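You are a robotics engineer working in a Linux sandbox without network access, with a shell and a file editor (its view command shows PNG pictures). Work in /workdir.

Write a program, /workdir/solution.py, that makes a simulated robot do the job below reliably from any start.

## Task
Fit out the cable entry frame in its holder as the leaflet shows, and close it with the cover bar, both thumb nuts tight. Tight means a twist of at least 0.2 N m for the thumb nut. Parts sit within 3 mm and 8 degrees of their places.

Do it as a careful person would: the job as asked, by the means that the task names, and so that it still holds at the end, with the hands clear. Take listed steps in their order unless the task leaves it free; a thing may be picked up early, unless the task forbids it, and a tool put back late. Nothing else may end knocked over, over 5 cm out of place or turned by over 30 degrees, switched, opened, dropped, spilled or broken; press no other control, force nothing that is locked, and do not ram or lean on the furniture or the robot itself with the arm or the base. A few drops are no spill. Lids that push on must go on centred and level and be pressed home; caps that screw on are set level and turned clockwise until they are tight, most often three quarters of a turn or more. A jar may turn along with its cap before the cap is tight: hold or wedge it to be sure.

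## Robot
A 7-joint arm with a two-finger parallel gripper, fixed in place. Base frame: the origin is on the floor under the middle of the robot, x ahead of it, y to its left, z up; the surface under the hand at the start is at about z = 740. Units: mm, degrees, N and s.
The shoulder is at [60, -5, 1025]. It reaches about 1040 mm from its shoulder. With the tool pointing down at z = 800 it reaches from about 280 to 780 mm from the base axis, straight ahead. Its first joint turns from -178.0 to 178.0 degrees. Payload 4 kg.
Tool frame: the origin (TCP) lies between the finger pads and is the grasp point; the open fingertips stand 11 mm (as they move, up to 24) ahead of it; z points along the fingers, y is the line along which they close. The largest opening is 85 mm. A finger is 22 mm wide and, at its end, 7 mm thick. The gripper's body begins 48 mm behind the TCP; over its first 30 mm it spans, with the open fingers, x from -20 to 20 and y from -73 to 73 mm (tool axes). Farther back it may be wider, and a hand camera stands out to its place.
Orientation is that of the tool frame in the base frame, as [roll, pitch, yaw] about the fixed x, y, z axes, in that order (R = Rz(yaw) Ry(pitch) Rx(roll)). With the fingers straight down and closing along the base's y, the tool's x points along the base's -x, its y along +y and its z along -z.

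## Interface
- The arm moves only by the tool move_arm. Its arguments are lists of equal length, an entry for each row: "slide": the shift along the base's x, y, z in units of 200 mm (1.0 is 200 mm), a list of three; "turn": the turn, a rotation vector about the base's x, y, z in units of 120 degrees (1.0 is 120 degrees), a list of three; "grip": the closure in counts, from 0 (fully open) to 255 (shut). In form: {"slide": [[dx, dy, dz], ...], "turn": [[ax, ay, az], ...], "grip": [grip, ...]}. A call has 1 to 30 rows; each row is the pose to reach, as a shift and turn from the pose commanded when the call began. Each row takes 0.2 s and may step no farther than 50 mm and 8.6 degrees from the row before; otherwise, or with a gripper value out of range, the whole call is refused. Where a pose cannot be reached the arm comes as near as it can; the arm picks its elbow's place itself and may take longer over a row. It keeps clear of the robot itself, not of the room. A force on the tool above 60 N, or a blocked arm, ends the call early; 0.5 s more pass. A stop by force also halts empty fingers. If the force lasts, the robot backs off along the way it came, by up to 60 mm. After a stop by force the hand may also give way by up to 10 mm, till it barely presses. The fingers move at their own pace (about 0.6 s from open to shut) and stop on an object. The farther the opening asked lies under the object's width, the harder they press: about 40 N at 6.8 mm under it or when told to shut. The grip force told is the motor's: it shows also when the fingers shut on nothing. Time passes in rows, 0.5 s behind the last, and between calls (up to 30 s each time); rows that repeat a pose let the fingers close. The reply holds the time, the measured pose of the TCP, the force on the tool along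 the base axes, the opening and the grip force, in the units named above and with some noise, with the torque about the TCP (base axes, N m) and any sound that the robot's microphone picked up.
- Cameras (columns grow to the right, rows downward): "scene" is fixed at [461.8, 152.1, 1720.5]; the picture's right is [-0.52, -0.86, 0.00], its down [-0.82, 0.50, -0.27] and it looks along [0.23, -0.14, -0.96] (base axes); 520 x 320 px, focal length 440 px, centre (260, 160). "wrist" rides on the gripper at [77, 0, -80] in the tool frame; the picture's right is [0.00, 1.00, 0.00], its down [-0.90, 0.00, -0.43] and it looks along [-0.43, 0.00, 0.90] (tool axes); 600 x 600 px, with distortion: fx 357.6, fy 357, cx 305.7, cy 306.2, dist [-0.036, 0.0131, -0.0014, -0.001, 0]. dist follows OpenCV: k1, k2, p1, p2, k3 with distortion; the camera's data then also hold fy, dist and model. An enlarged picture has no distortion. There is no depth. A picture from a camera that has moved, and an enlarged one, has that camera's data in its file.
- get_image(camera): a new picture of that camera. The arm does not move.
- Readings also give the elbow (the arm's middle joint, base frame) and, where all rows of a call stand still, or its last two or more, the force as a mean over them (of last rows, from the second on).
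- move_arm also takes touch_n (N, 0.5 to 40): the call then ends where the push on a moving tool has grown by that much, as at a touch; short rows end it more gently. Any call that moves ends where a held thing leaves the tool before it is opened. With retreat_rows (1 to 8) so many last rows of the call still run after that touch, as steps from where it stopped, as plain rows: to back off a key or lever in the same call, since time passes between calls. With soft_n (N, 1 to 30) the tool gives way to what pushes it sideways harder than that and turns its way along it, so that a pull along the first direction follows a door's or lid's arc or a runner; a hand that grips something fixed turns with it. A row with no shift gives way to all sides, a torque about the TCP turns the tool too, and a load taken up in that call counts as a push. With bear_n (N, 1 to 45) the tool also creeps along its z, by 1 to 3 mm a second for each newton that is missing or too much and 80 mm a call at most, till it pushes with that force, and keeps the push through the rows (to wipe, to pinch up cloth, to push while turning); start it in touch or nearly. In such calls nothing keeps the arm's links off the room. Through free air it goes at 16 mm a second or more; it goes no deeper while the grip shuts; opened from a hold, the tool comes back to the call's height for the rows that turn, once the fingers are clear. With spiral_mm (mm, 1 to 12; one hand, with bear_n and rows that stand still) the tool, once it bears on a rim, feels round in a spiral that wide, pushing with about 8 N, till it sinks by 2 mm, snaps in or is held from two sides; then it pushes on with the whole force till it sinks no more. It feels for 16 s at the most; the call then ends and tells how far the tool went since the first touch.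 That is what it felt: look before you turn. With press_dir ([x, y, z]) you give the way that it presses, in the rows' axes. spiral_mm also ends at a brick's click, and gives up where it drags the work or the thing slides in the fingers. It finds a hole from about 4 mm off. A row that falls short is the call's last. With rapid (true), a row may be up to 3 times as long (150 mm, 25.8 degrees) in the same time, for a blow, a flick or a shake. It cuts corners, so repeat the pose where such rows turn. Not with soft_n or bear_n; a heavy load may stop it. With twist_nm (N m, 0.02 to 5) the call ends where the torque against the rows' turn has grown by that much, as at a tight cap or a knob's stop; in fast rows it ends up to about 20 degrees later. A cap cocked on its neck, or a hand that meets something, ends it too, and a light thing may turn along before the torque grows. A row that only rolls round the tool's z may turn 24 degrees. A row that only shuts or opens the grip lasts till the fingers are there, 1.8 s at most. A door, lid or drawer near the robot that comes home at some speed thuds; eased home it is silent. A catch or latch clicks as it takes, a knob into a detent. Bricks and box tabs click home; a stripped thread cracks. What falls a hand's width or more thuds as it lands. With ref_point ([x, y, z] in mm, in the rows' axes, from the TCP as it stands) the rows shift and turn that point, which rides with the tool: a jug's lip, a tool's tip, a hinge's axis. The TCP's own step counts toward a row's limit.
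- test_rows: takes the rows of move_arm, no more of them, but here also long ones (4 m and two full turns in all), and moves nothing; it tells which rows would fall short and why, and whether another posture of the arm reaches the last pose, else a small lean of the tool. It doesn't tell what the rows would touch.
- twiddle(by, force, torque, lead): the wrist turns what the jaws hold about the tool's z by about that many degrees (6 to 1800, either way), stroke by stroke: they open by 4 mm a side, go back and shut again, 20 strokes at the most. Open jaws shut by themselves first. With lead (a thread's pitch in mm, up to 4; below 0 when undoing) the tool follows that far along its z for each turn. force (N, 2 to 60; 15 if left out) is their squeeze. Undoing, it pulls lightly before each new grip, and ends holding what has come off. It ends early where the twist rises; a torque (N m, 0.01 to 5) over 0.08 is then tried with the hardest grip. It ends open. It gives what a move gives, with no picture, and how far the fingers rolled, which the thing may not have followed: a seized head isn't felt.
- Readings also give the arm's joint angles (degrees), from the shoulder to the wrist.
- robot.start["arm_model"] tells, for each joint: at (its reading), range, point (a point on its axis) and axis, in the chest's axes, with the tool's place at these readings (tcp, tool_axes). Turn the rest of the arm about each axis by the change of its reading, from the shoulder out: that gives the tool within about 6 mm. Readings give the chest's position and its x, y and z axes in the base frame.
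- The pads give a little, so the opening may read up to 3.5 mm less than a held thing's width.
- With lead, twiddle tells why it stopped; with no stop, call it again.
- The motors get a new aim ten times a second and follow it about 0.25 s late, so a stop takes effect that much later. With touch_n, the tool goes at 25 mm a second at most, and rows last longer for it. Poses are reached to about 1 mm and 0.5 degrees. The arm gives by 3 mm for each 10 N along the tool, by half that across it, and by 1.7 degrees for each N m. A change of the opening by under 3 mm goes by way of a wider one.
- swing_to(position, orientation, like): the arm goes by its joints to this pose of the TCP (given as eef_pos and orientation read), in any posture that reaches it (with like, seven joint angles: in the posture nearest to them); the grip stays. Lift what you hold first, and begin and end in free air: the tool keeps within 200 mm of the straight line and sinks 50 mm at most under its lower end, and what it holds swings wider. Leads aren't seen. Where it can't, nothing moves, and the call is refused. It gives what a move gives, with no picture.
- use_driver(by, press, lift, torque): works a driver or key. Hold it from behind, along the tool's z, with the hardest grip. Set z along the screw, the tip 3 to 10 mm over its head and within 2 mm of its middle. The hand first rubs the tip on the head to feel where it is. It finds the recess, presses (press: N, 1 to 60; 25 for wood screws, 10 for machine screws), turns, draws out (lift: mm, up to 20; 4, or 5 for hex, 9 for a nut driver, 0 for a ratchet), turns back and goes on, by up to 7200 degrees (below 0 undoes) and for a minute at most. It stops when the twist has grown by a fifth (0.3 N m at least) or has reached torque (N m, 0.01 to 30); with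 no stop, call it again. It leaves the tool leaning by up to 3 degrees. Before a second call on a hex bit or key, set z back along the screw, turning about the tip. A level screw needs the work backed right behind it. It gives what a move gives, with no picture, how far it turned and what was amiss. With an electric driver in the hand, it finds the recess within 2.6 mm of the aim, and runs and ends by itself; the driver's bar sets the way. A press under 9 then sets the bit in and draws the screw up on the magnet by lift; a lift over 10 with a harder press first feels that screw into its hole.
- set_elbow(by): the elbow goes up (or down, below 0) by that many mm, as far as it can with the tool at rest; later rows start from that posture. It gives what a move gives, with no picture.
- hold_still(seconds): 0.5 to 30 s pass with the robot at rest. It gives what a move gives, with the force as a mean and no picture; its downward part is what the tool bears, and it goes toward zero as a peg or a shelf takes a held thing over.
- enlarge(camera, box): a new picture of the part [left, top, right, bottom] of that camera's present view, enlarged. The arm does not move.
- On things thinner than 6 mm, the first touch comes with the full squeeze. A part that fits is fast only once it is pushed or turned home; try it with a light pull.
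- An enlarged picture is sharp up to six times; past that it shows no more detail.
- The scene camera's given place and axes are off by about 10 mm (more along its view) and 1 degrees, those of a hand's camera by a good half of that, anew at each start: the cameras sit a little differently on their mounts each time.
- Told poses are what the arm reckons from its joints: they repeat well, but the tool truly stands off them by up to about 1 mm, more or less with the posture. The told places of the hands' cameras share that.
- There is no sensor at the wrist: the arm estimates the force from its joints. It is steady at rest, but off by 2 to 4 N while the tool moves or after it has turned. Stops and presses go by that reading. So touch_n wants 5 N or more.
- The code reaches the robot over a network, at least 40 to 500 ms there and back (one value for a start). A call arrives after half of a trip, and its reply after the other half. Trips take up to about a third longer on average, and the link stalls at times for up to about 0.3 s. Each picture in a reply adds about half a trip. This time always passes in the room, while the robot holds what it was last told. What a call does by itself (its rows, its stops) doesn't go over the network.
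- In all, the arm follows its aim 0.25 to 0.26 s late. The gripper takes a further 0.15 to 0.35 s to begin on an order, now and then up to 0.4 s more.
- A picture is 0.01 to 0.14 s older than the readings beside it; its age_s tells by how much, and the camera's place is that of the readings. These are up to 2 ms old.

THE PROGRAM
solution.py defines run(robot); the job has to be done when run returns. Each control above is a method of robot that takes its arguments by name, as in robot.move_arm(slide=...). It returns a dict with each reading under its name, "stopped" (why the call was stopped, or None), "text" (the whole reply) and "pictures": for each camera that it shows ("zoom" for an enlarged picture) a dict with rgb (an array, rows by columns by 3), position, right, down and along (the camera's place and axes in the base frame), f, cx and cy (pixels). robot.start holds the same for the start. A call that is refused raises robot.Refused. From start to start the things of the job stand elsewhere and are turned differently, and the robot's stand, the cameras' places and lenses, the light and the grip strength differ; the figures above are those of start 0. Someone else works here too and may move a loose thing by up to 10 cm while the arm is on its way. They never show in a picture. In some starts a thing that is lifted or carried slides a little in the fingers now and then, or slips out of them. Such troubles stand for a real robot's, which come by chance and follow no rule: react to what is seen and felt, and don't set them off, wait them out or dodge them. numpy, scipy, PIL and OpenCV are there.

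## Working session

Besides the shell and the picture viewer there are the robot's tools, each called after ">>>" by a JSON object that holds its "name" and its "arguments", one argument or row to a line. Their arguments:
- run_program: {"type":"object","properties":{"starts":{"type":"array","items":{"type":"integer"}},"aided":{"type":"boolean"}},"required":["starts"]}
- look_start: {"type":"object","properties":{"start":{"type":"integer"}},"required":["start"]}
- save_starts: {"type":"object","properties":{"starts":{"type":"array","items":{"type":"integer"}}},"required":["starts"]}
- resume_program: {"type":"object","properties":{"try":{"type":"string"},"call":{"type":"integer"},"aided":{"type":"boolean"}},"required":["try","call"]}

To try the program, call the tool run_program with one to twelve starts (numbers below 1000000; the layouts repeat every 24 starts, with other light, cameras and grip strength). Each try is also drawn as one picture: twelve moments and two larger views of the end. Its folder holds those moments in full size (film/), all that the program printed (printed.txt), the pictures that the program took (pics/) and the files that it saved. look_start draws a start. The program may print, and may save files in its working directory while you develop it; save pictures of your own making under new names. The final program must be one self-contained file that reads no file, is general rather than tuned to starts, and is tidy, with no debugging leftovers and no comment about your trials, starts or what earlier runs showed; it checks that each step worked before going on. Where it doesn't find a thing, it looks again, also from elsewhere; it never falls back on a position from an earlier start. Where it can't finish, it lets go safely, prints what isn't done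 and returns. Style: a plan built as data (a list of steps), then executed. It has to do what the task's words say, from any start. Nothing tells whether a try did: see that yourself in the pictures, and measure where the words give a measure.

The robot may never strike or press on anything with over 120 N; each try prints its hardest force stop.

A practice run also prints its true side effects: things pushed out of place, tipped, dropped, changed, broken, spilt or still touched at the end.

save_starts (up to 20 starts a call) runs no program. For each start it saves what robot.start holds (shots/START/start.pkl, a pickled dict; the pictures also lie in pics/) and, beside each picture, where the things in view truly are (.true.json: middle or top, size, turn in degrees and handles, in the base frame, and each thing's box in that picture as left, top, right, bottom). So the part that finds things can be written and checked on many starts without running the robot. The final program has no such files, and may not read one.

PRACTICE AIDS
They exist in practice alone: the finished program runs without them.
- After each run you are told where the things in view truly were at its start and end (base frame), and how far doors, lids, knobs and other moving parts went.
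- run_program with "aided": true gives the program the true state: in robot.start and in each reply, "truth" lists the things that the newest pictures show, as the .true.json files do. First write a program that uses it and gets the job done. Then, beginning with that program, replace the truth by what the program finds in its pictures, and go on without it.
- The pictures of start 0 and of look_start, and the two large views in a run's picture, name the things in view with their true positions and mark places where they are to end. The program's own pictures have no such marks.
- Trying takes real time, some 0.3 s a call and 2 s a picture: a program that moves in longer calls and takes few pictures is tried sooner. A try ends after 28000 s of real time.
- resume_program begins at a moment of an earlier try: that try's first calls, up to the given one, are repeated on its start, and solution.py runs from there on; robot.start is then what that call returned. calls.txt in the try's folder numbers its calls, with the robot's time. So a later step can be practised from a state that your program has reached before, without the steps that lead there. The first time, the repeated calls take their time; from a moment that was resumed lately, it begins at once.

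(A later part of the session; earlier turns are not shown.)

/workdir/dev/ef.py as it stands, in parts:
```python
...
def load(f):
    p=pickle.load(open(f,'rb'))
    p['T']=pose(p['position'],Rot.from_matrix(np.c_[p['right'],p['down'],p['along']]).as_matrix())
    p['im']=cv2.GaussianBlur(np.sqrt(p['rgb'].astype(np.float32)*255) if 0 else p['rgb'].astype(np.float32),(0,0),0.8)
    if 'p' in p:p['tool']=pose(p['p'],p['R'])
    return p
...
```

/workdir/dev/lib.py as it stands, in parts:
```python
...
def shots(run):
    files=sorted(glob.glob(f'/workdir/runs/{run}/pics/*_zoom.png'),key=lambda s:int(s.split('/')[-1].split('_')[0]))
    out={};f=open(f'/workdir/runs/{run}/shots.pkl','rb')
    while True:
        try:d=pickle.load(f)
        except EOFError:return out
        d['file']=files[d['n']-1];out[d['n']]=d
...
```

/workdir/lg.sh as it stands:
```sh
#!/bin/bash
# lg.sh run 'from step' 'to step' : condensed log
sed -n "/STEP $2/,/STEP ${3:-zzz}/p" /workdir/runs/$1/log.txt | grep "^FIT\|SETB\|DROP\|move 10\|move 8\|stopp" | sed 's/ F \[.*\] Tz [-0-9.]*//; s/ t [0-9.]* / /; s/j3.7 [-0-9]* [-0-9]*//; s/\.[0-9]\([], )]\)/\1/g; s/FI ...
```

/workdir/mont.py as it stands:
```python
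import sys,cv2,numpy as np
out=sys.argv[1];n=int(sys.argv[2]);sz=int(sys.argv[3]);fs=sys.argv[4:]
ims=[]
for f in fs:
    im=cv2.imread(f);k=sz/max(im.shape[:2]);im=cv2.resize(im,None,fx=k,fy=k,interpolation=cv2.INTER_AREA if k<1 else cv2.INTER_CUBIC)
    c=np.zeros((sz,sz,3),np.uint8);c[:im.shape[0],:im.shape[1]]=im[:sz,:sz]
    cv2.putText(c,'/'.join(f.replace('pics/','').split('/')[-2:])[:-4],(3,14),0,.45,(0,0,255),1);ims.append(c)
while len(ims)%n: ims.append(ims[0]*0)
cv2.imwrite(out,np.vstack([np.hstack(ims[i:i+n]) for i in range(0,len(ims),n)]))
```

>>> {"name": "run_program", "arguments": {
  "starts": [52,67,68,69,70,71,83,84],
  "aided": true
}}

```text
start 52: the program ran to its end; ended at 1223 s after 385 calls; force stops 0; side effects: none; picture: runs/026_start52/film.png
truly, at the start (base frame, mm): large grey grommet middle [644.0, 222.0, 761.0], turned -126.0 degrees; large blue grommet middle [657.0, -139.0, 761.0], turned -104.0 degrees; small green grommet middle [604.0, 308.0, 750.0], turned -58.0 degrees; small red grommet middle [611.0, -130.0, 750.0], turned -63.0 degrees; cover bar middle [769.0, 279.0, 761.0], turned -102.0 degrees; thumb nut middle [761.0, -160.0, 755.0], turned -121.0 degrees; thumb nut middle [733.0, -208.0, 755.0], turned -121.0 degrees
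truly, at the end (base frame, mm): large grey grommet middle [691.0, 89.0, 785.0], turned -90.0 degrees; large blue grommet middle [690.0, 19.0, 785.0], turned -90.0 degrees; small green grommet middle [690.0, 54.0, 774.0], turned -90.0 degrees; small red grommet middle [690.0, 54.0, 795.0], turned -90.0 degrees; cover bar middle [690.0, 50.0, 811.0], turned -91.0 degrees; thumb nut middle [690.0, -16.0, 824.0], turned -180.0 degrees; thumb nut middle [690.0, 116.0, 824.0], turned -157.0 degrees; entry frame middle [690.0, 50.0, 790.0], turned -90.0 degrees
fit the grey grommet: the large grey grommet is not in the fingers
fit the green grommet: the small green grommet is not in the fingers
fit the cover bar: the cover bar is not in the fingers
put on the first thumb nut: the thumb nut is not in the fingers
put on the second thumb nut: the thumb nut is not in the fingers
put on the second thumb nut: the thumb nut is not in the fingers
put on the second thumb nut: the thumb nut needs another grasp
put on the second thumb nut: the thumb nut needs another grasp
The frame is fitted out and closed, and both thumb nuts are tight.

start 67: the program ran to its end; ended at 1533 s after 453 calls; force stops 0; side effects: none; picture: runs/026_start67/film.png
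truly, at the start (base frame, mm): large grey grommet middle [582.0, 155.0, 761.0], turned -80.0 degrees; large blue grommet middle [616.0, -119.0, 761.0], turned -90.0 degrees; small green grommet middle [573.0, 238.0, 750.0], turned -72.0 degrees; small red grommet middle [531.0, -104.0, 750.0], turned -57.0 degrees; cover bar middle [799.0, 301.0, 761.0], turned -85.0 degrees; thumb nut middle [746.0, -168.0, 755.0], turned -99.0 degrees; thumb nut middle [737.0, -224.0, 755.0], turned -99.0 degrees; entry frame middle [690.0, 50.0, 790.0], turned -90.0 degrees
truly, at the end (base frame, mm): large grey grommet middle [691.0, 89.0, 785.0], turned 90.0 degrees; large blue grommet middle [690.0, 19.0, 785.0], turned -90.0 degrees; small green grommet middle [690.0, 54.0, 774.0], turned -90.0 degrees; small red grommet middle [690.0, 54.0, 795.0], turned -90.0 degrees; cover bar middle [691.0, 50.0, 811.0], turned -90.0 degrees; thumb nut middle [690.0, 116.0, 824.0], turned -134.0 degrees; thumb nut middle [690.0, -16.0, 824.0], turned 44.0 degrees; entry frame middle [690.0, 50.0, 790.0], turned -90.0 degrees
fit the grey grommet: the large grey grommet is not in the fingers
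fit the grey grommet: the large grey grommet needs another grasp
fit the green grommet: the small green grommet is not in the fingers
fit the red grommet: the small red grommet is not in the fingers
fit the blue grommet: the large blue grommet is not in the fingers
fit the cover bar: the cover bar is not in the fingers
fit the cover bar: the cover bar needs another grasp
put on the first thumb nut: the thumb nut is not in the fingers
put on the second thumb nut: the thumb nut needs another grasp
put on the second thumb nut: the thumb nut needs another grasp
put on the second thumb nut: the thumb nut is not in the fingers
The frame is fitted out and closed, and both thumb nuts are tight.

start 68: the program ran to its end; ended at 1388 s after 467 calls; force stops 0; side effects: none; picture: runs/026_start68/film.png
truly, at the start (base frame, mm): large grey grommet middle [636.0, 230.0, 761.0], turned -92.0 degrees; large blue grommet middle [546.0, 4.0, 761.0], turned -124.0 degrees; small green grommet middle [588.0, 213.0, 750.0], turned -120.0 degrees; small red grommet middle [609.0, -227.0, 750.0], turned -62.0 degrees; cover bar middle [720.0, 236.0, 761.0], turned -85.0 degrees; thumb nut middle [754.0, -121.0, 755.0], turned -109.0 degrees; thumb nut middle [736.0, -174.0, 755.0], turned -109.0 degrees
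truly, at the end (base frame, mm): large grey grommet middle [690.0, 89.0, 785.0], turned 90.0 degrees; large blue grommet middle [690.0, 19.0, 785.0], turned -90.0 degrees; small green grommet middle [690.0, 54.0, 774.0], turned -91.0 degrees; small red grommet middle [690.0, 54.0, 795.0], turned -90.0 degrees; cover bar middle [691.0, 50.0, 811.0], turned -90.0 degrees; thumb nut middle [690.0, -16.0, 824.0], turned -77.0 degrees; thumb nut middle [690.0, 116.0, 824.0], turned -128.0 degrees; entry frame middle [690.0, 50.0, 790.0], turned -90.0 degrees; bar rest middle [720.0, 236.0, 748.0], turned -85.0 degrees
fit the grey grommet: the large grey grommet is not in the fingers
fit the grey grommet: the large grey grommet needs another grasp
fit the red grommet: the small red grommet is not in the fingers
fit the red grommet: the small red grommet is not in the fingers
fit the red grommet: the small red grommet is not in the fingers
fit the red grommet: the small red grommet needs another grasp
fit the cover bar: the cover bar is not in the fingers
put on the second thumb nut: the thumb nut is not in the fingers
put on the second thumb nut: the thumb nut needs another grasp
put on the second thumb nut: the thumb nut needs another grasp
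The frame is fitted out and closed, and both thumb nuts are tight.

start 69: the program ran to its end; ended at 1295 s after 411 calls; force stops 0; side effects: none; picture: runs/026_start69/film.png
truly, at the start (base frame, mm): large grey grommet middle [529.0, 145.0, 761.0], turned -62.0 degrees; large blue grommet middle [522.0, -74.0, 761.0], turned -66.0 degrees; small green grommet middle [657.0, 337.0, 750.0], turned -59.0 degrees; small red grommet middle [664.0, -173.0, 750.0], turned -92.0 degrees; cover bar middle [763.0, 234.0, 761.0], turned -94.0 degrees; thumb nut middle [759.0, -110.0, 755.0], turned -114.0 degrees; thumb nut middle [736.0, -161.0, 755.0], turned -114.0 degrees; entry frame middle [690.0, 50.0, 790.0], turned -90.0 degrees; nut board middle [747.0, -136.0, 748.0], turned -114.0 degrees
truly, at the end (base frame, mm): large grey grommet middle [690.0, 89.0, 785.0], turned -90.0 degrees; large blue grommet middle [690.0, 19.0, 785.0], turned -91.0 degrees; small green grommet middle [690.0, 54.0, 774.0], turned -90.0 degrees; small red grommet middle [690.0, 53.0, 795.0], turned -90.0 degrees; cover bar middle [690.0, 50.0, 811.0], turned -90.0 degrees; thumb nut middle [690.0, -16.0, 824.0], turned 140.0 degrees; thumb nut middle [690.0, 116.0, 824.0], turned -140.0 degrees; entry frame middle [690.0, 50.0, 790.0], turned -90.0 degrees; nut board middle [747.0, -136.0, 748.0], turned -114.0 degrees
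fit the grey grommet: the large grey grommet is not in the fingers
fit the green grommet: the small green grommet is not in the fingers
fit the green grommet: the small green grommet is not in the fingers
fit the red grommet: the small red grommet is not in the fingers
fit the cover bar: the cover bar is not in the fingers
fit the cover bar: the cover bar needs another grasp
put on the second thumb nut: the thumb nut is not in the fingers
put on the second thumb nut: the thumb nut needs another grasp
put on the second thumb nut: the thumb nut needs another grasp
The frame is fitted out and closed, and both thumb nuts are tight.

start 70: the program ran to its end; ended at 1070 s after 364 calls; force stops 0; side effects: none; picture: runs/026_start70/film.png
truly, at the start (base frame, mm): large grey grommet middle [567.0, 117.0, 761.0], turned -116.0 degrees; large blue grommet middle [652.0, -129.0, 761.0], turned -62.0 degrees; small green grommet middle [704.0, 230.0, 750.0], turned -115.0 degrees; small red grommet middle [589.0, -96.0, 750.0], turned -100.0 degrees; cover bar middle [809.0, 247.0, 761.0], turned -117.0 degrees; thumb nut middle [758.0, -105.0, 755.0], turned -110.0 degrees; thumb nut middle [739.0, -158.0, 755.0], turned -110.0 degrees
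truly, at the end (base frame, mm): large grey grommet middle [690.0, 88.0, 785.0], turned -90.0 degrees; large blue grommet middle [690.0, 19.0, 785.0], turned -90.0 degrees; small green grommet middle [690.0, 53.0, 774.0], turned -90.0 degrees; small red grommet middle [690.0, 53.0, 795.0], turned -90.0 degrees; cover bar middle [690.0, 50.0, 811.0], turned 90.0 degrees; thumb nut middle [690.0, 116.0, 824.0], turned 115.0 degrees; thumb nut middle [690.0, -16.0, 824.0], turned 112.0 degrees; entry frame middle [690.0, 50.0, 790.0], turned -90.0 degrees; nut board middle [749.0, -132.0, 748.0], turned -110.0 degrees
fit the cover bar: the cover bar is not in the fingers
fit the cover bar: the cover bar needs another grasp
fit the cover bar: the cover bar is not in the fingers
put on the first thumb nut: the thumb nut is not in the fingers
put on the second thumb nut: the thumb nut is not in the fingers
The frame is fitted out and closed, and both thumb nuts are tight.

start 71: the program ran to its end; ended at 975 s after 345 calls; force stops 0; side effects: none; picture: runs/026_start71/film.png
truly, at the start (base frame, mm): large grey grommet middle [543.0, 108.0, 761.0], turned -120.0 degrees; large blue grommet middle [515.0, -23.0, 761.0], turned -105.0 degrees; small green grommet middle [575.0, 320.0, 750.0], turned -125.0 degrees; small red grommet middle [519.0, -197.0, 750.0], turned -108.0 degrees; cover bar middle [790.0, 276.0, 761.0], turned -83.0 degrees; thumb nut middle [720.0, -117.0, 755.0], turned -79.0 degrees; thumb nut middle [731.0, -172.0, 755.0], turned -79.0 degrees
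truly, at the end (base frame, mm): large grey grommet middle [691.0, 89.0, 785.0], turned -90.0 degrees; large blue grommet middle [690.0, 19.0, 785.0], turned -90.0 degrees; small green grommet middle [690.0, 55.0, 774.0], turned -90.0 degrees; small red grommet middle [690.0, 55.0, 795.0], turned -90.0 degrees; cover bar middle [500.0, 91.0, 745.0], turned -78.0 degrees; thumb nut middle [720.0, -117.0, 755.0], turned -79.0 degrees; thumb nut middle [731.0, -172.0, 755.0], turned -79.0 degrees; entry frame middle [690.0, 50.0, 790.0], turned -90.0 degrees; nut board middle [725.0, -144.0, 748.0], turned -79.0 degrees
fit the cover bar: the cover bar is not in the fingers
fit the cover bar: the cover bar is not in the fingers
fit the cover bar: the cover bar is not in the fingers
fit the cover bar: the cover bar is not in the fingers
fit the cover bar: the cover bar is not in the fingers
fit the cover bar: the cover bar is not in the fingers
fit the cover bar: the cover bar is not in the fingers
fit the cover bar: the cover bar is not in the fingers
fit the cover bar: the cover bar is not in the fingers
fit the cover bar: the cover bar is not in the fingers
fit the cover bar: the cover bar is not in the fingers
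fit the cover bar: the cover bar needs another grasp
Not done: fit the cover bar; put on the first thumb nut; tighten the first thumb nut; put on the second thumb nut; tighten the second thumb nut

start 83: the program ran to its end; ended at 1234 s after 371 calls; force stops 0; side effects: none; picture: runs/026_start83/film.png
truly, at the start (base frame, mm): large grey grommet middle [559.0, 162.0, 761.0], turned -124.0 degrees; large blue grommet middle [580.0, -32.0, 761.0], turned -127.0 degrees; small green grommet middle [622.0, 275.0, 750.0], turned -107.0 degrees; small red grommet middle [553.0, -206.0, 750.0], turned -71.0 degrees; cover bar middle [764.0, 194.0, 761.0], turned -73.0 degrees; thumb nut middle [789.0, -7.0, 755.0], turned -88.0 degrees; thumb nut middle [791.0, -63.0, 755.0], turned -88.0 degrees; entry frame middle [690.0, 50.0, 790.0], turned -90.0 degrees
truly, at the end (base frame, mm): large grey grommet middle [690.0, 89.0, 785.0], turned -90.0 degrees; large blue grommet middle [690.0, 19.0, 785.0], turned -91.0 degrees; small green grommet middle [690.0, 54.0, 774.0], turned -91.0 degrees; small red grommet middle [690.0, 54.0, 795.0], turned -90.0 degrees; cover bar middle [690.0, 50.0, 811.0], turned -91.0 degrees; thumb nut middle [690.0, 116.0, 824.0], turned -145.0 degrees; thumb nut middle [690.0, -16.0, 824.0], turned 44.0 degrees; entry frame middle [690.0, 50.0, 790.0], turned -90.0 degrees; nut board middle [790.0, -35.0, 748.0], turned -88.0 degrees; bar rest middle [764.0, 194.0, 748.0], turned -73.0 degrees
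fit the green grommet: the small green grommet is not in the fingers
fit the green grommet: the small green grommet needs another grasp
fit the red grommet: the small red grommet is not in the fingers
fit the cover bar: the cover bar is not in the fingers
put on the first thumb nut: the thumb nut is not in the fingers
put on the second thumb nut: the thumb nut is not in the fingers
put on the second thumb nut: the thumb nut needs another grasp
The frame is fitted out and closed, and both thumb nuts are tight.

start 84: the program ran to its end; ended at 1466 s after 435 calls; force stops 0; side effects: none; picture: runs/026_start84/film.png
truly, at the start (base frame, mm): large grey grommet middle [615.0, 172.0, 761.0], turned -83.0 degrees; large blue grommet middle [573.0, -70.0, 761.0], turned -86.0 degrees; small green grommet middle [594.0, 242.0, 750.0], turned -82.0 degrees; small red grommet middle [639.0, -104.0, 750.0], turned -101.0 degrees; cover bar middle [823.0, 150.0, 761.0], turned -91.0 degrees; thumb nut middle [699.0, -133.0, 755.0], turned -85.0 degrees; thumb nut middle [704.0, -189.0, 755.0], turned -85.0 degrees
truly, at the end (base frame, mm): large grey grommet middle [690.0, 89.0, 785.0], turned -90.0 degrees; large blue grommet middle [690.0, 19.0, 785.0], turned -90.0 degrees; small red grommet middle [690.0, 55.0, 795.0], turned -90.0 degrees; cover bar middle [876.0, 152.0, 745.0], turned -83.0 degrees; thumb nut middle [699.0, -133.0, 755.0], turned -85.0 degrees; thumb nut middle [704.0, -189.0, 755.0], turned -85.0 degrees; entry frame middle [690.0, 50.0, 790.0], turned -90.0 degrees; nut board middle [702.0, -161.0, 748.0], turned -85.0 degrees
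fit the grey grommet: the large grey grommet is not in the fingers
fit the grey grommet: the large grey grommet is not in the fingers
fit the grey grommet: the large grey grommet needs another grasp
fit the green grommet: the small green grommet is not in the fingers
fit the red grommet: the small red grommet is not in the fingers
fit the blue grommet: the large blue grommet is not in the fingers
fit the cover bar: the cover bar is not in the fingers
fit the cover bar: the cover bar is not in the fingers
fit the cover bar: the cover bar is not in the fingers
fit the cover bar: the cover bar is not in the fingers
fit the cover bar: the cover bar is not in the fingers
fit the cover bar: the cover bar is not in the fingers
fit the cover bar: the cover bar is not in the fingers
fit the cover bar: the cover bar is not in the fingers
fit the cover bar: the cover bar is not in the fingers
fit the cover bar: the cover bar is not in the fingers
fit the cover bar: the cover bar is not in the fingers
fit the cover bar: the cover bar is not in the fingers
Not done: fit the cover bar; put on the first thumb nut; tighten the first thumb nut; put on the second thumb nut; tighten the second thumb nut
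```

```bash
cd /workdir; for r in 71 84; do sed -n '/STEP fit the cover/,$p' runs/026_start$r/log.txt | grep -B3 "^SETB" | grep -v "^--\|SETB" | sed 's/ F \[.*\] Tz [-0-9.]*//; s/ t [0-9.]* / /; s/j3.7 [-0-9]* [-0-9]*//;s/  */ /g' | cut -c1-90 | sed -n '4,15p'; ./lg.sh 026_start$r "fit the cover" | grep inspect | sed -n '3,8p'; done;  python3 mont.py pics/m1.png 4 330 $(ls runs/026_start71/f*inspect_black.jpg | sed -n '3,4p') $(ls runs/026_start84/f*inspect_black.jpg | sed -n '3,4p')
```

```text
 #134 move [816.7, 278.4, 818.6] [-81.9 0.2 24. ] w 30.2 
 #135 move 10 [836.8, 281.2, 772.8] [-81.7 -0.3 24.1] w 30.2 
 #136 move [836.9, 281.2, 773.0] [-81.7 -0.3 24.1] w 0.0 
 #157 move [832.0, 250.3, 824.6] [-81.9 -0. 24.3] w 30.2 
 #158 move 10 [852.4, 253.2, 779.5] [-81.9 -0. 24.3] w 30.2 
 #159 move [852.4, 253.1, 779.4] [-81.9 -0. 24.3] w 0.0 
 #177 move [832.6, 250.3, 824.6] [-261.9 -0.1 -24.1] w 30.2 
 #178 move 10 [853.1, 253.2, 779.4] [-261.9 -0.1 -24.1] w 30.2 
 #179 move [852.8, 253.5, 779.2] [-261.8 0.3 -24.3] w 0.0 
 #196 move [827.2, 280.1, 817.7] [-82. -0.4 24.2] w 30.2 
 #197 move 10 [848.2, 283.1, 772.6] [-82.1 -0.3 24.3] w 30.2 
 #198 move [848.4, 283.2, 773.1] [-82.1 -0.3 24.3] w 0.0 
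p43 inspect black sup 1.00 lik 1.00 [843 283 743] yaw -81 tilt 0 [([844, 282, 745], -82, 0)]
p44 inspect black sup 1.00 lik 1.00 [843 282 745] yaw -81 tilt 0 [([844, 282, 745], -82, 0)]
p47 inspect-wide171 black sup 0.89 lik 0.89 [812 280 818] yaw -95 tilt 38 [([855, 284, 745], -82, 0)]
p48 inspect-wide139 black sup 1.00 lik 1.00 [854 283 745] yaw -82 tilt 1 [([855, 284, 745], -82, 0)]
p49 inspect black sup 1.00 lik 1.00 [854 284. 745] yaw -82 tilt 0 [([855, 284, 745], -82, 0)]
p51 inspect-wide178 black sup 0.82 lik 0.82 [829 293 784. ] yaw -99 tilt 42 [([855, 284, 745], -82, 0)]
 #247 move [846.5, 178.9, 825.2] [-83. -0.4 23. ] w 30.2 
 #248 move 10 [866.2, 181.0, 779.7] [-83. -0.4 22.9] w 30.2 
 #249 move [866.1, 181.1, 779.6] [-83. -0.4 23. ] w 0.0 
 #267 move [845.9, 178.1, 825.0] [-83. -0.1 23.4] w 30.2 
 #268 move 10 [865.8, 180.6, 779.7] [-82.9 -0.1 23.4] w 30.2 
 #269 move [865.9, 180.6, 779.9] [-82.9 -0.1 23.4] w 0.0 
 #286 move [849.9, 173.3, 825.7] [-263.3 -4.8 -20.1] w 30.2 
 #287 move 10 [867.1, 178.8, 779.1] [-263.3 -4.8 -20.1] w 30.2 
 #288 move [867.1, 178.9, 779.0] [-263.3 -4.8 -20.1] w 0.0 
 #303 move [846.6, 178.2, 825.7] [-83. -0.4 22.9] w 30.2 
 #304 move 10 [866.5, 180.4, 779.1] [-83. -0.4 22.9] w 30.2 
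 #305 move [866.6, 180.4, 779.6] [-83.1 -0.3 22.9] w 0.0 
p68 inspect-wide140 black sup 0.98 lik 0.98 [875 152 746] yaw -83 tilt 1 [([876, 152, 745], -83, 0)]
p69 inspect black sup 0.97 lik 0.97 [876 151 745. ] yaw -83 tilt 1 [([876, 152, 745], -83, 0)]
p74 inspect-wide134 black sup 0.98 lik 0.98 [875 152 746] yaw -83 tilt 1 [([876, 152, 745], -83, 0)]
p75 inspect black sup 0.91 lik 0.91 [875 151 745] yaw -82 tilt 0 [([876, 152, 745], -83, 0)]
p79 inspect-wide130 black sup 0.98 lik 0.98 [875 152 746] yaw -83 tilt 1 [([876, 152, 745], -83, 0)]
p80 inspect black sup 0.96 lik 0.96 [875 151 747. ] yaw -83 tilt 1 [([876, 152, 745], -83, 0)]
```

View /workdir/pics/m1.png

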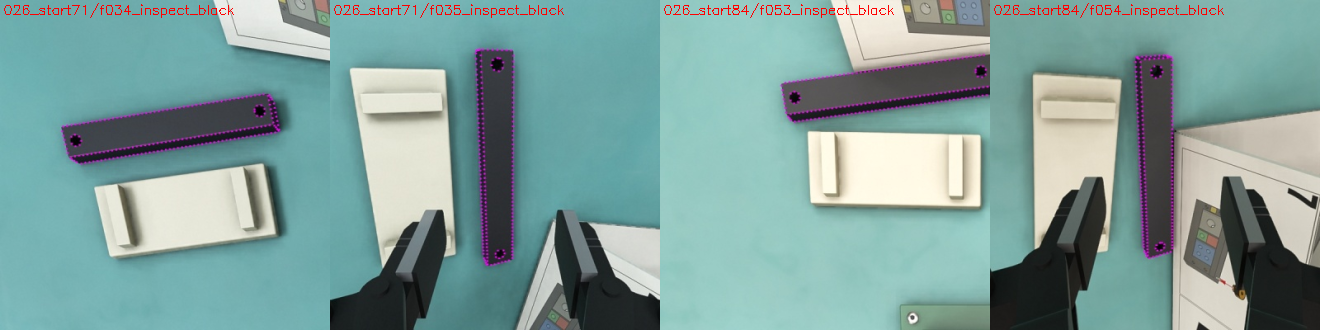

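```bash
cd /workdir && cat > dev/moved.py <<'EOF'
import glob,pickle,numpy as np
order={'large grey grommet':1,'small green grommet':2,'small red grommet':3,'large blue grommet':4,'cover bar':5,'nut board':99,'bar rest':99,'leaflet':99}
n=0
for f in sorted(glob.glob('runs/0*/shots.pkl')):
    h=open(f,'rb');first={};seen=set();touched=set();n+=1
    while True:
        try:d=pickle.load(h)
        except EOFError:break
        st=d.get('state')
        if not st:break
        if st['held'] is not None:touched.add(st['step'])
        for k,v in d['truth'].items():
            if k not in order or k in seen:continue
            c=np.array(v[0]['centre']);first.setdefault(k,c)
            if np.linalg.norm(c-first[k])>15:
                seen.add(k)
                L=open(f.replace('shots.pkl','log.txt')).read().split('  #%d '%d['call'])[0].split('STEP')
                pre=open(f.replace('shots.pkl','log.txt')).read().split('STEP')[st['step']+1].split('SETBACK')[0]
                if order[k]>st['step'] or (order[k] not in touched and 'DROP' not in pre and 'left the tool' not in pre and 'thud' not in pre):print(f[5:16],'step',st['step'],k,first[k],c)
print(n)
EOF
python3 dev/moved.py; for f in runs/01[69]_*/log.txt runs/02[2-6]_*/log.txt; do sed -n '/STEP fit the cover/,/STEP put on/p' $f | grep -A14 "left the tool" | grep "left the\|^FIT" | head -2 | sed 's/ F \[.*//; s/.*tilt [0-9.]* //' | tr '\n' ' ' | sed "s|.\+|${f:5:11} &\n|"; done
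```

```text
011_start0/ step 2 small green grommet [671. 231. 750.] [627. 303. 750.]
011_start25 step 2 small green grommet [698. 198. 750.] [772. 176. 750.]
016_start4/ step 2 small green grommet [604. 308. 750.] [657. 340. 751.]
022_start22 step 2 small green grommet [704. 230. 750.] [729. 297. 750.]
024_start53 step 2 small green grommet [659. 247. 750.] [595. 197. 750.]
024_start54 step 2 small green grommet [601. 336. 750.] [639. 261. 750.]
025_start91 step 2 small green grommet [573. 238. 750.] [559. 171. 750.]
59
016_start1/   #196 move  t 376.5 [525.3, 51.2, 889.3] [81.3 -5.8 18.2]  [([488.0, 58.0, 745.0], 73.0, 180)] 
023_start50   #251 move  t 664.3 [716.6, 299.3, 890.2] [-57.7   0.6   4.1] [([675.0, 273.0, 745.0], -60.0, 180)] 
```

```bash
cd /workdir && cat mk.sh && ./mk.sh final && wc solution.py && sed -n 1,420p solution.py
```

```text
#!/bin/bash
cd /workdir; if [ "$1" = final ]; then cat src/[a-e]_*.py > solution.py; else cat src/[a-e]_*.py src/z_dev.py $1 > solution.py; fi; python3 -c "import solution" && wc -l solution.py; rm -rf __pycache__
1390 solution.py
 1390  7806 64156 solution.py
"""Fits out a cable entry frame: four grommets, the cover bar and two thumb nuts.

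Things are found by their colour in the hand camera and measured by laying their
edges over enlarged pictures. Each part is measured again in the fingers before
it goes in, and in its seat afterwards. Units: mm, degrees, N and N m.
"""
from collections.abc import Callable
from contextlib import suppress
from dataclasses import dataclass
from functools import cache, cached_property
from itertools import product

import cv2
import numpy as np
from numpy.linalg import inv, norm
from scipy.spatial.transform import Rotation


# ---------------------------------------------------------------- geometry

X, Y, Z = np.eye(3)
DOWN = np.diag([-1.0, 1.0, -1.0])  # the tool's axes: fingers down, heading 0
SIDES = (-1, 1)


def rot(vector):
    return Rotation.from_rotvec(vector, degrees=True).as_matrix()


def rotvec(axes):
    return Rotation.from_matrix(axes).as_rotvec(degrees=True)


def pose(at=(0, 0, 0), axes=np.eye(3)):
    result = np.eye(4)
    result[:3, :3], result[:3, 3] = axes, at
    return result


def apply(where, points):
    return np.asarray(points, float) @ where[:3, :3].T + where[:3, 3]


def moved(where, shift=(0, 0, 0), turn=(0, 0, 0)):
    """The pose shifted, and turned about its own origin."""
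    return pose(where[:3, 3] + shift, rot(turn) @ where[:3, :3])


def unit(vector):
    return vector / np.maximum(norm(vector, axis=-1, keepdims=True), 1e-9)


def angle(a, b):
    return np.degrees(np.arccos(np.clip(unit(a) @ unit(b), -1, 1)))


def turn_onto(a, b):
    return unit(np.cross(a, b)) * angle(a, b)


def bearing(vector):
    return np.degrees(np.arctan2(vector[1], vector[0]))


def wrapped(degrees, about=0.0, period=360.0):
    return about + (degrees - about + period / 2) % period - period / 2


def span(extent, step):
    count = int(extent / step)
    return np.arange(-count, count + 1) * float(step)


def lattice(xs, ys, zs):
    return np.array(list(product(xs, ys, zs)), float)


# ---------------------------------------------------------------- shapes

class Shape:
    """Points along a thing's edges, and the solids that may hide such points."""

    def __init__(self, spacing):
        self.spacing = spacing
        self.points, self.tangents = np.empty((0, 3)), np.empty((0, 3))
        self.weights = np.empty(0)
        self.boxes, self.drums = [], []

    def _add(self, points, tangents, weight):
        self.points = np.vstack([self.points, points])
        self.tangents = np.vstack([self.tangents, np.broadcast_to(tangents, points.shape)])
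        self.weights = np.r_[self.weights, np.broadcast_to(weight, len(points))]

    def line(self, start, end, weight=1.0):
        along = np.subtract(end, start, dtype=float)
        count = max(1, int(norm(along) / self.spacing))
        shares = np.arange(1, count + 1)[:, None] / (count + 1)
        self._add(start + shares * along, unit(along), weight)

    def loop(self, corners, weight=1.0):
        for start, end in zip(corners, corners[1:] + corners[:1]):
            self.line(start, end, weight)

    def rectangle(self, xs, ys, z, weight=1.0):
        self.loop([(xs[i], ys[j], z) for i, j in ((0, 0), (1, 0), (1, 1), (0, 1))], weight)

    def ring(self, centre, radius, plane=(X, Y), weight=1.0):
        count = max(10, int(2 * np.pi * radius / self.spacing))
        a = np.linspace(0, 2 * np.pi, count, endpoint=False)[:, None]
        u, v = plane
        self._add(centre + radius * (np.cos(a) * u + np.sin(a) * v),
                  np.cos(a) * v - np.sin(a) * u, weight)

    def solid(self, xs, ys, zs):
        self.boxes.append(np.sort(np.array([xs, ys, zs], float)).T)

    def block(self, xs, ys, zs):
        self.solid(xs, ys, zs)
        for z in zs:
            self.rectangle(xs, ys, z)
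        for x, y in product(xs, ys):
            self.line((x, y, zs[0]), (x, y, zs[1]))

    def drum(self, x, radius, zs):
        self.drums.append((x, radius, *zs))

    @cached_property
    def hulls(self):
        """All solids as boxes."""
        return self.boxes + [np.array([(x - r, -r, low), (x + r, r, high)])
                             for x, r, low, high in self.drums]

    def hides(self, points, eye, slack=0.12):
        """Which points lie behind this shape, seen from the eye."""
        rays = eye - points
        rays[np.abs(rays) < 1e-9] = 1e-9
        hidden = np.zeros(len(points), bool)
        for low, high in self.boxes:
            a, b = (low + slack - points) / rays, (high - slack - points) / rays
            hidden |= np.minimum(a, b).max(1).clip(min=0) < np.maximum(a, b).min(1).clip(max=1)
        for x, radius, low, high in self.drums:
            a, b = ((z - points[:, 2]) / rays[:, 2] for z in (low + slack, high - slack))
            enter, leave = np.minimum(a, b).clip(min=0), np.maximum(a, b).clip(max=1)
            flat, way = points[:, :2] - (x, 0), rays[:, :2]
            nearest = (-(flat * way).sum(1) / (way * way).sum(1)).clip(enter, leave)
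            hidden |= (enter < leave) & (norm(flat + nearest[:, None] * way, axis=1) < radius - slack)
        return hidden

    def outline(self, eye):
        """The edges that show from the eye: points, tangents and weights."""
        edges = Shape(self.spacing)
        edges._add(self.points, self.tangents, self.weights)
        for (x, radius, low, high), side in product(self.drums, SIDES):
            flat = eye[:2] - (x, 0)
            a = np.arctan2(flat[1], flat[0]) + side * np.arccos(radius / max(norm(flat), radius))
            foot = np.array([x + radius * np.cos(a), radius * np.sin(a), low])
            edges.line(foot, foot + (high - low) * Z)
        keep = ~self.hides(edges.points, eye)
        return edges.points[keep], edges.tangents[keep], edges.weights[keep]

    def distance(self, points):
        """How far the nearest of the points is from the solids; below 0 inside."""
        return min(np.maximum(low - points, points - high).max(1).min() for low, high in self.hulls)


def clearance(points, things):
    """How far the points keep from these things, each a shape and its pose."""
    return min(shape.distance(apply(inv(where), points)) for shape, where in things)


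# The frame's origin is on the table under its middle; x points away from the post marked A.
FLOOR, RIM, STUD_TOP, STUD_X = 23.9, 65.9, 92.3, 66.15
BAR_HEIGHT, NUT_HEIGHT = 10.8, 15.0


def frame_shape():
    shape, faces = Shape(2.5), (-9.8, 9.8)
    shape.solid((-74, 74), faces, (8, FLOOR))
    for y in faces:
        shape.line((-62, y, FLOOR), (53.4, y, FLOOR), weight=0.5)
    for xs in ((-74, -62), (53.4, 74)):  # the posts
        shape.solid(xs, faces, (8, RIM))
        shape.rectangle(xs, faces, RIM)
        for x, y in product(xs, faces):
            shape.line((x, y, FLOOR), (x, y, RIM))
    for xs in ((-63, -58.35), (-20.15, -12.6), (4.45, 12), (50.1, 54.4)):  # the tongues
        shape.solid(xs, (-6.6, 6.6), (8, RIM))
        for x, y in product(xs, (-6.6, 6.6)):
            shape.line((x, y, FLOOR), (x, y, RIM - 5))
    for side in SIDES:  # the studs
        shape.drum(side * STUD_X, 3, (RIM, STUD_TOP - 2))
        shape.ring((side * STUD_X, 0, STUD_TOP), 2, weight=0.5)
    return shape


def with_holder(shape):
    for half_x, half_y, top in ((99.6, 39.35, 6.5), (81.55, 19.75, 19.4)):
        shape.solid((-half_x, half_x), (-half_y, half_y), (0, top))
        shape.rectangle((-half_x, half_x), (-half_y, half_y), top, weight=0.15)
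    shape.rectangle((-32.15, 32.15), (-35.6, -24.5), 8.3)  # the label
    for i, j in product(SIDES, SIDES):  # the screws
        shape.ring((90.4 * i, 30.1 * j, 8.6), 4.2, weight=0.5)
    return shape


def grommet_shape(size, holes=()):
    """A block with rounded edges and two flanges down either side; holes are (x, z, radius)."""
    shape = Shape(size / 35)
    half, body = size / 2, size / 2 - 2.5
    shape.solid((-body, body), (-9.55, 9.55), (0.45 - half, half - 0.45))
    for i, j in product(SIDES, SIDES):
        z = j * (half - 0.45)
        shape.line((i * body, -6.5, z), (i * body, 6.5, z), weight=0.4)
        shape.line((1 - body, i * 9.55, z), (body - 1, i * 9.55, z), weight=0.4)
        shape.solid((i * (body - 0.5), i * half), (j * 6.85, j * 10.05), (-half, half))
        profile = [(6.85, half - 1.6), (8, half), (10.05, half)]
        profile += [(y, -z) for y, z in reversed(profile)]
        shape.loop([(i * half, j * y, z) for y, z in profile])
        for y, z in profile[1:5]:
            shape.line((i * body, j * y, z), (i * half, j * y, z))
    for (x, z, radius), side in product(holes, SIDES):
        shape.ring((x, side * 9.9, z), radius, plane=(X, Z))
    return shape


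def bar_shape():
    shape = Shape(1.5)
    shape.block((-74, 74), (-9.93, 9.93), (-BAR_HEIGHT / 2, BAR_HEIGHT / 2))
    for i, j in product(SIDES, SIDES):
        shape.ring((i * STUD_X, 0, j * BAR_HEIGHT / 2), 3.65, weight=2)
    return shape


def nut_shape():
    shape = Shape(0.6)
    for radius, zs, weight in ((13.15, (-1.5, 7.5), 1), (7.5, (-7.5, -1.5), 0.3)):  # head and collar
        shape.drum(0, radius, zs)
        for z in zs:
            shape.ring((0, 0, z), radius, weight=weight)
    for radius, z in ((3.3, 7.5), (4.25, -7.5)):  # the bore
        shape.ring((0, 0, z), radius, weight=3)
    return shape


def fingertip(opening):
    """How far the fingertips stand ahead of the TCP."""
    return np.sqrt(57.15 ** 2 - (opening / 2 - 5.6) ** 2) - 32.65


def pads_shape(opening):
    """The bright sides of the finger pads, which face the camera."""
    shape = Shape(0.8)
    front, back = fingertip(opening) - 3.1, fingertip(opening) - 37.65
    for side in SIDES:
        inner, outer = side * (opening / 2 + 1.8), side * (opening / 2 + 6.92)
        shape.loop([(11, inner, front), (11, outer, front), (11, outer, back), (11, inner, back)])
    return shape


def gripper_shape(opening):
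    shape = Shape(8)
    tip, inner = fingertip(opening), opening / 2 + 0.3
    for side in SIDES:
        for half_x, thickness, zs in ((11, 7, (tip - 38, tip)), (8, 14, (tip - 42, tip - 8)),
                                      (14, 17, (-50, tip - 39)), (14, 36, (-50, tip - 47))):
            shape.block((-half_x, half_x), (side * inner, side * (inner + thickness)), zs)
    shape.block((-20, 20), (-64, 64), (-80, -61))
    shape.block((-38, 38), (-45, 45), (-150, -78))
    return shape


@dataclass(frozen=True, eq=False)
class Part:
    """A kind of loose part. Its origin is its middle; it goes in with its z up."""
    name: str
    colour: str
    shape: Shape
    size: tuple
    grip_depth: float      # how far the fingertips reach past its middle
    mouth: float = RIM     # the height at which its guides begin
    caught: float = 10     # how far it must be down its guides before it is let go
    proud: float = 2.5     # how far over its seat it may stand once it is let go
    room_below: float = 0  # for the fingertips, where it lies on a rest
    round: bool = False

    @property
    def radius(self):
        return norm(self.shape.points, axis=1).max()

    @property
    def rests(self):
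        """The ways in which it can lie on a level surface."""
        turns = (0 * X, 47 * X, 90 * X, 180 * X) if self.round else (0 * X, 90 * X, 90 * Y)
        return [rot(turn) for turn in turns if np.abs(rot(turn)[2]) @ self.size < 60]

    def headings(self, rest):
        """Its axes as it lies in that way, for enough headings to cover all."""
        if self.round and abs(rest[2, 2]) > 0.99:
            return [rest]
        return [rot(yaw * Z) @ rest for yaw in np.arange(0, 360 if self.round else 180, 160 / self.radius)]


BARE_FRAME, FRAME = frame_shape(), with_holder(frame_shape())
GREY = Part("large grey grommet", "grey", grommet_shape(42, [(0, 0, 8)]), (42, 20, 42), 11)
BLUE = Part("large blue grommet", "blue",
            grommet_shape(42, [(8.5 * i, 8.5 * j, 4) for i, j in product(SIDES, SIDES)]), (42, 20, 42), 11)
GREEN = Part("small green grommet", "green", grommet_shape(21, [(0, 0, 4.5)]), (21, 20, 21), 7)
RED = Part("small red grommet", "red", grommet_shape(21), (21, 20, 21), 7)
BAR = Part("cover bar", "black", bar_shape(), (148, 20, BAR_HEIGHT), 8, STUD_TOP, room_below=7)
NUT = Part("thumb nut", "brass", nut_shape(), (26, 26, NUT_HEIGHT), 5.5, STUD_TOP, caught=5, proud=11, round=True)


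# ---------------------------------------------------------------- pictures

class Picture:
    """A picture without distortion from the hand's camera."""

    def __init__(self, data, tool, mount, opening):
        self.rgb = np.asarray(data["rgb"], np.float32)
        self.smooth = cv2.GaussianBlur(self.rgb, (0, 0), 1.0)
        self.f, self.centre = data["f"], np.array([data["cx"], data["cy"]])
        self.tool, self.camera = tool, tool @ mount
        self.eye = self.camera[:3, 3]
        self.gripper = (gripper_shape(opening), tool)

    def project(self, points, camera=None):
        local = apply(inv(self.camera if camera is None else camera), points)
        return local[..., :2] / local[..., 2:].clip(min=1) * self.f + self.centre

    def at_height(self, pixel, z):
        ray = self.camera[:3, :3] @ np.r_[(pixel - self.centre) / self.f, 1]
        return self.eye + ray * (z - self.eye[2]) / ray[2]

    def scale(self, point):
        """Pixels to the mm at that point."""
        return self.f / max(apply(inv(self.camera), point)[2], 30)

    def contains(self, pixels, margin=0):
        return ((pixels >= margin) & (pixels < np.array(self.rgb.shape[1::-1]) - 1 - margin)).all(-1)

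    def look_up(self, layer, points):
        """The layer's values where the points appear; zero outside the picture."""
        pixels = self.project(points)
        inside = self.contains(pixels)
        index = np.rint(pixels * inside[..., None]).astype(int)
        values = layer[index[..., 1], index[..., 0]]
        values[~inside] = 0
        return values

    def shows(self, points, blockers):
        keep = self.contains(self.project(points), margin=4)
        for shape, where in blockers:
            keep &= ~shape.hides(apply(inv(where), points), apply(inv(where), self.eye))
        return keep

    def outline(self, shape, where, blockers):
        """The edge points that should show, with their normals in the picture and their weights."""
        local, tangents, weights = shape.outline(apply(inv(where), self.eye))
        points = apply(where, local)
        along = self.project(apply(where, local + 0.1 * tangents)) - self.project(points)
        foreshortening = (norm(along, axis=1) / (0.1 * self.scale(where[:3, 3]))).clip(max=1)
        normals = unit(along)[:, ::-1] * (-1, 1)
        keep = self.shows(points, blockers)
        return local[keep], normals[keep], (weights * foreshortening)[keep]

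    @cached_property
    def faintest(self):
        """The least slope of colour that counts as an edge and not as grain."""
        return max(1.8, 2.5 * np.median(norm(np.diff(self.smooth[::4], axis=1), axis=2)))

    def edges_near(self, pixels, normals, reach):
        """How far along each normal the likeliest edge lies, and how clear it is, from 0 to 1."""
        steps = span(reach + 1.5, 0.5)
        profile = 0
        for aside in span(2, 1):
            at = (pixels + aside * normals[:, ::-1] * (-1, 1))[:, None] + steps[:, None] * normals[:, None]
            profile = profile + cv2.remap(self.smooth, at.astype(np.float32), None, cv2.INTER_LINEAR,
                                          borderMode=cv2.BORDER_REPLICATE) / 5
        slope = norm(profile[:, 2:] - profile[:, :-2], axis=2)
        before, here, after = slope[:, :-2], slope[:, 1:-1], slope[:, 2:]
        steps = steps[2:-2]
        peaks = (here > before) & (here >= after) & (here > self.faintest)
        best = (peaks * np.sqrt(here) * np.exp(-1.4 * (steps / reach) ** 2)).argmax(1)
        before, here, after, found = (a[np.arange(len(best)), best] for a in (before, here, after, peaks))
        fraction = 0.25 * (before - after) / np.minimum(before - 2 * here + after, -1e-6)
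        return (steps[best] + fraction) * found, (here / (3 * self.faintest)).clip(max=1) * found

    def edge_field(self, blur):
        """Edges as complex numbers: twice the normal's direction, and a length of up to 1."""
        soft = cv2.GaussianBlur(self.rgb, (0, 0), blur) * 2.5 * blur
        slope = np.gradient(soft, axis=1) + 1j * np.gradient(soft, axis=0)
        strength = np.sqrt((np.abs(slope) ** 2).sum(2)) + 1e-6
        return (slope ** 2).sum(2) / (strength * (strength + 25))


def colour_masks(picture, white, table):
    """Masks by colour name, given how white and the table look in this light."""
    rgb = cv2.GaussianBlur(picture.rgb, (0, 0), 0.8) / white + 1e-3
    hue, saturation, value = cv2.split(cv2.cvtColor(rgb.astype(np.float32), cv2.COLOR_RGB2HSV))
    tint, neutral, table_tint = unit(rgb), unit(np.ones(3)), unit(table / white)
    off_table, off_neutral = norm(tint - table_tint, axis=2), norm(tint - neutral, axis=2)
    bare = (off_table < 0.17) & (off_table < off_neutral)
    value /= np.median(value[bare] if bare.mean() > 0.03 else value)
    lit = value > 0.12
    return {
        "table": bare & (value > 0.35),
        "red": lit & (saturation > 0.45) & (np.abs(wrapped(hue)) < 18),
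        "brass": lit & (saturation > 0.25) & (hue > 22) & (hue < 85),
        "green": lit & (saturation > 0.45) & (hue > 90) & (hue < 142),
        "blue": lit & (saturation > 0.45) & (hue > 205) & (hue < 250),
        "grey": (off_neutral < 0.07) & ~bare & (value > 0.28) & (value < 1.15),
        "black": (value < 0.25) | ((value < 0.65) & (off_neutral < 0.1) & ~bare),
    }


# ---------------------------------------------------------------- fitting shapes to pictures

SURE, FAIR = 0.8, 0.5  # degrees of likeness between a shape and a picture
```

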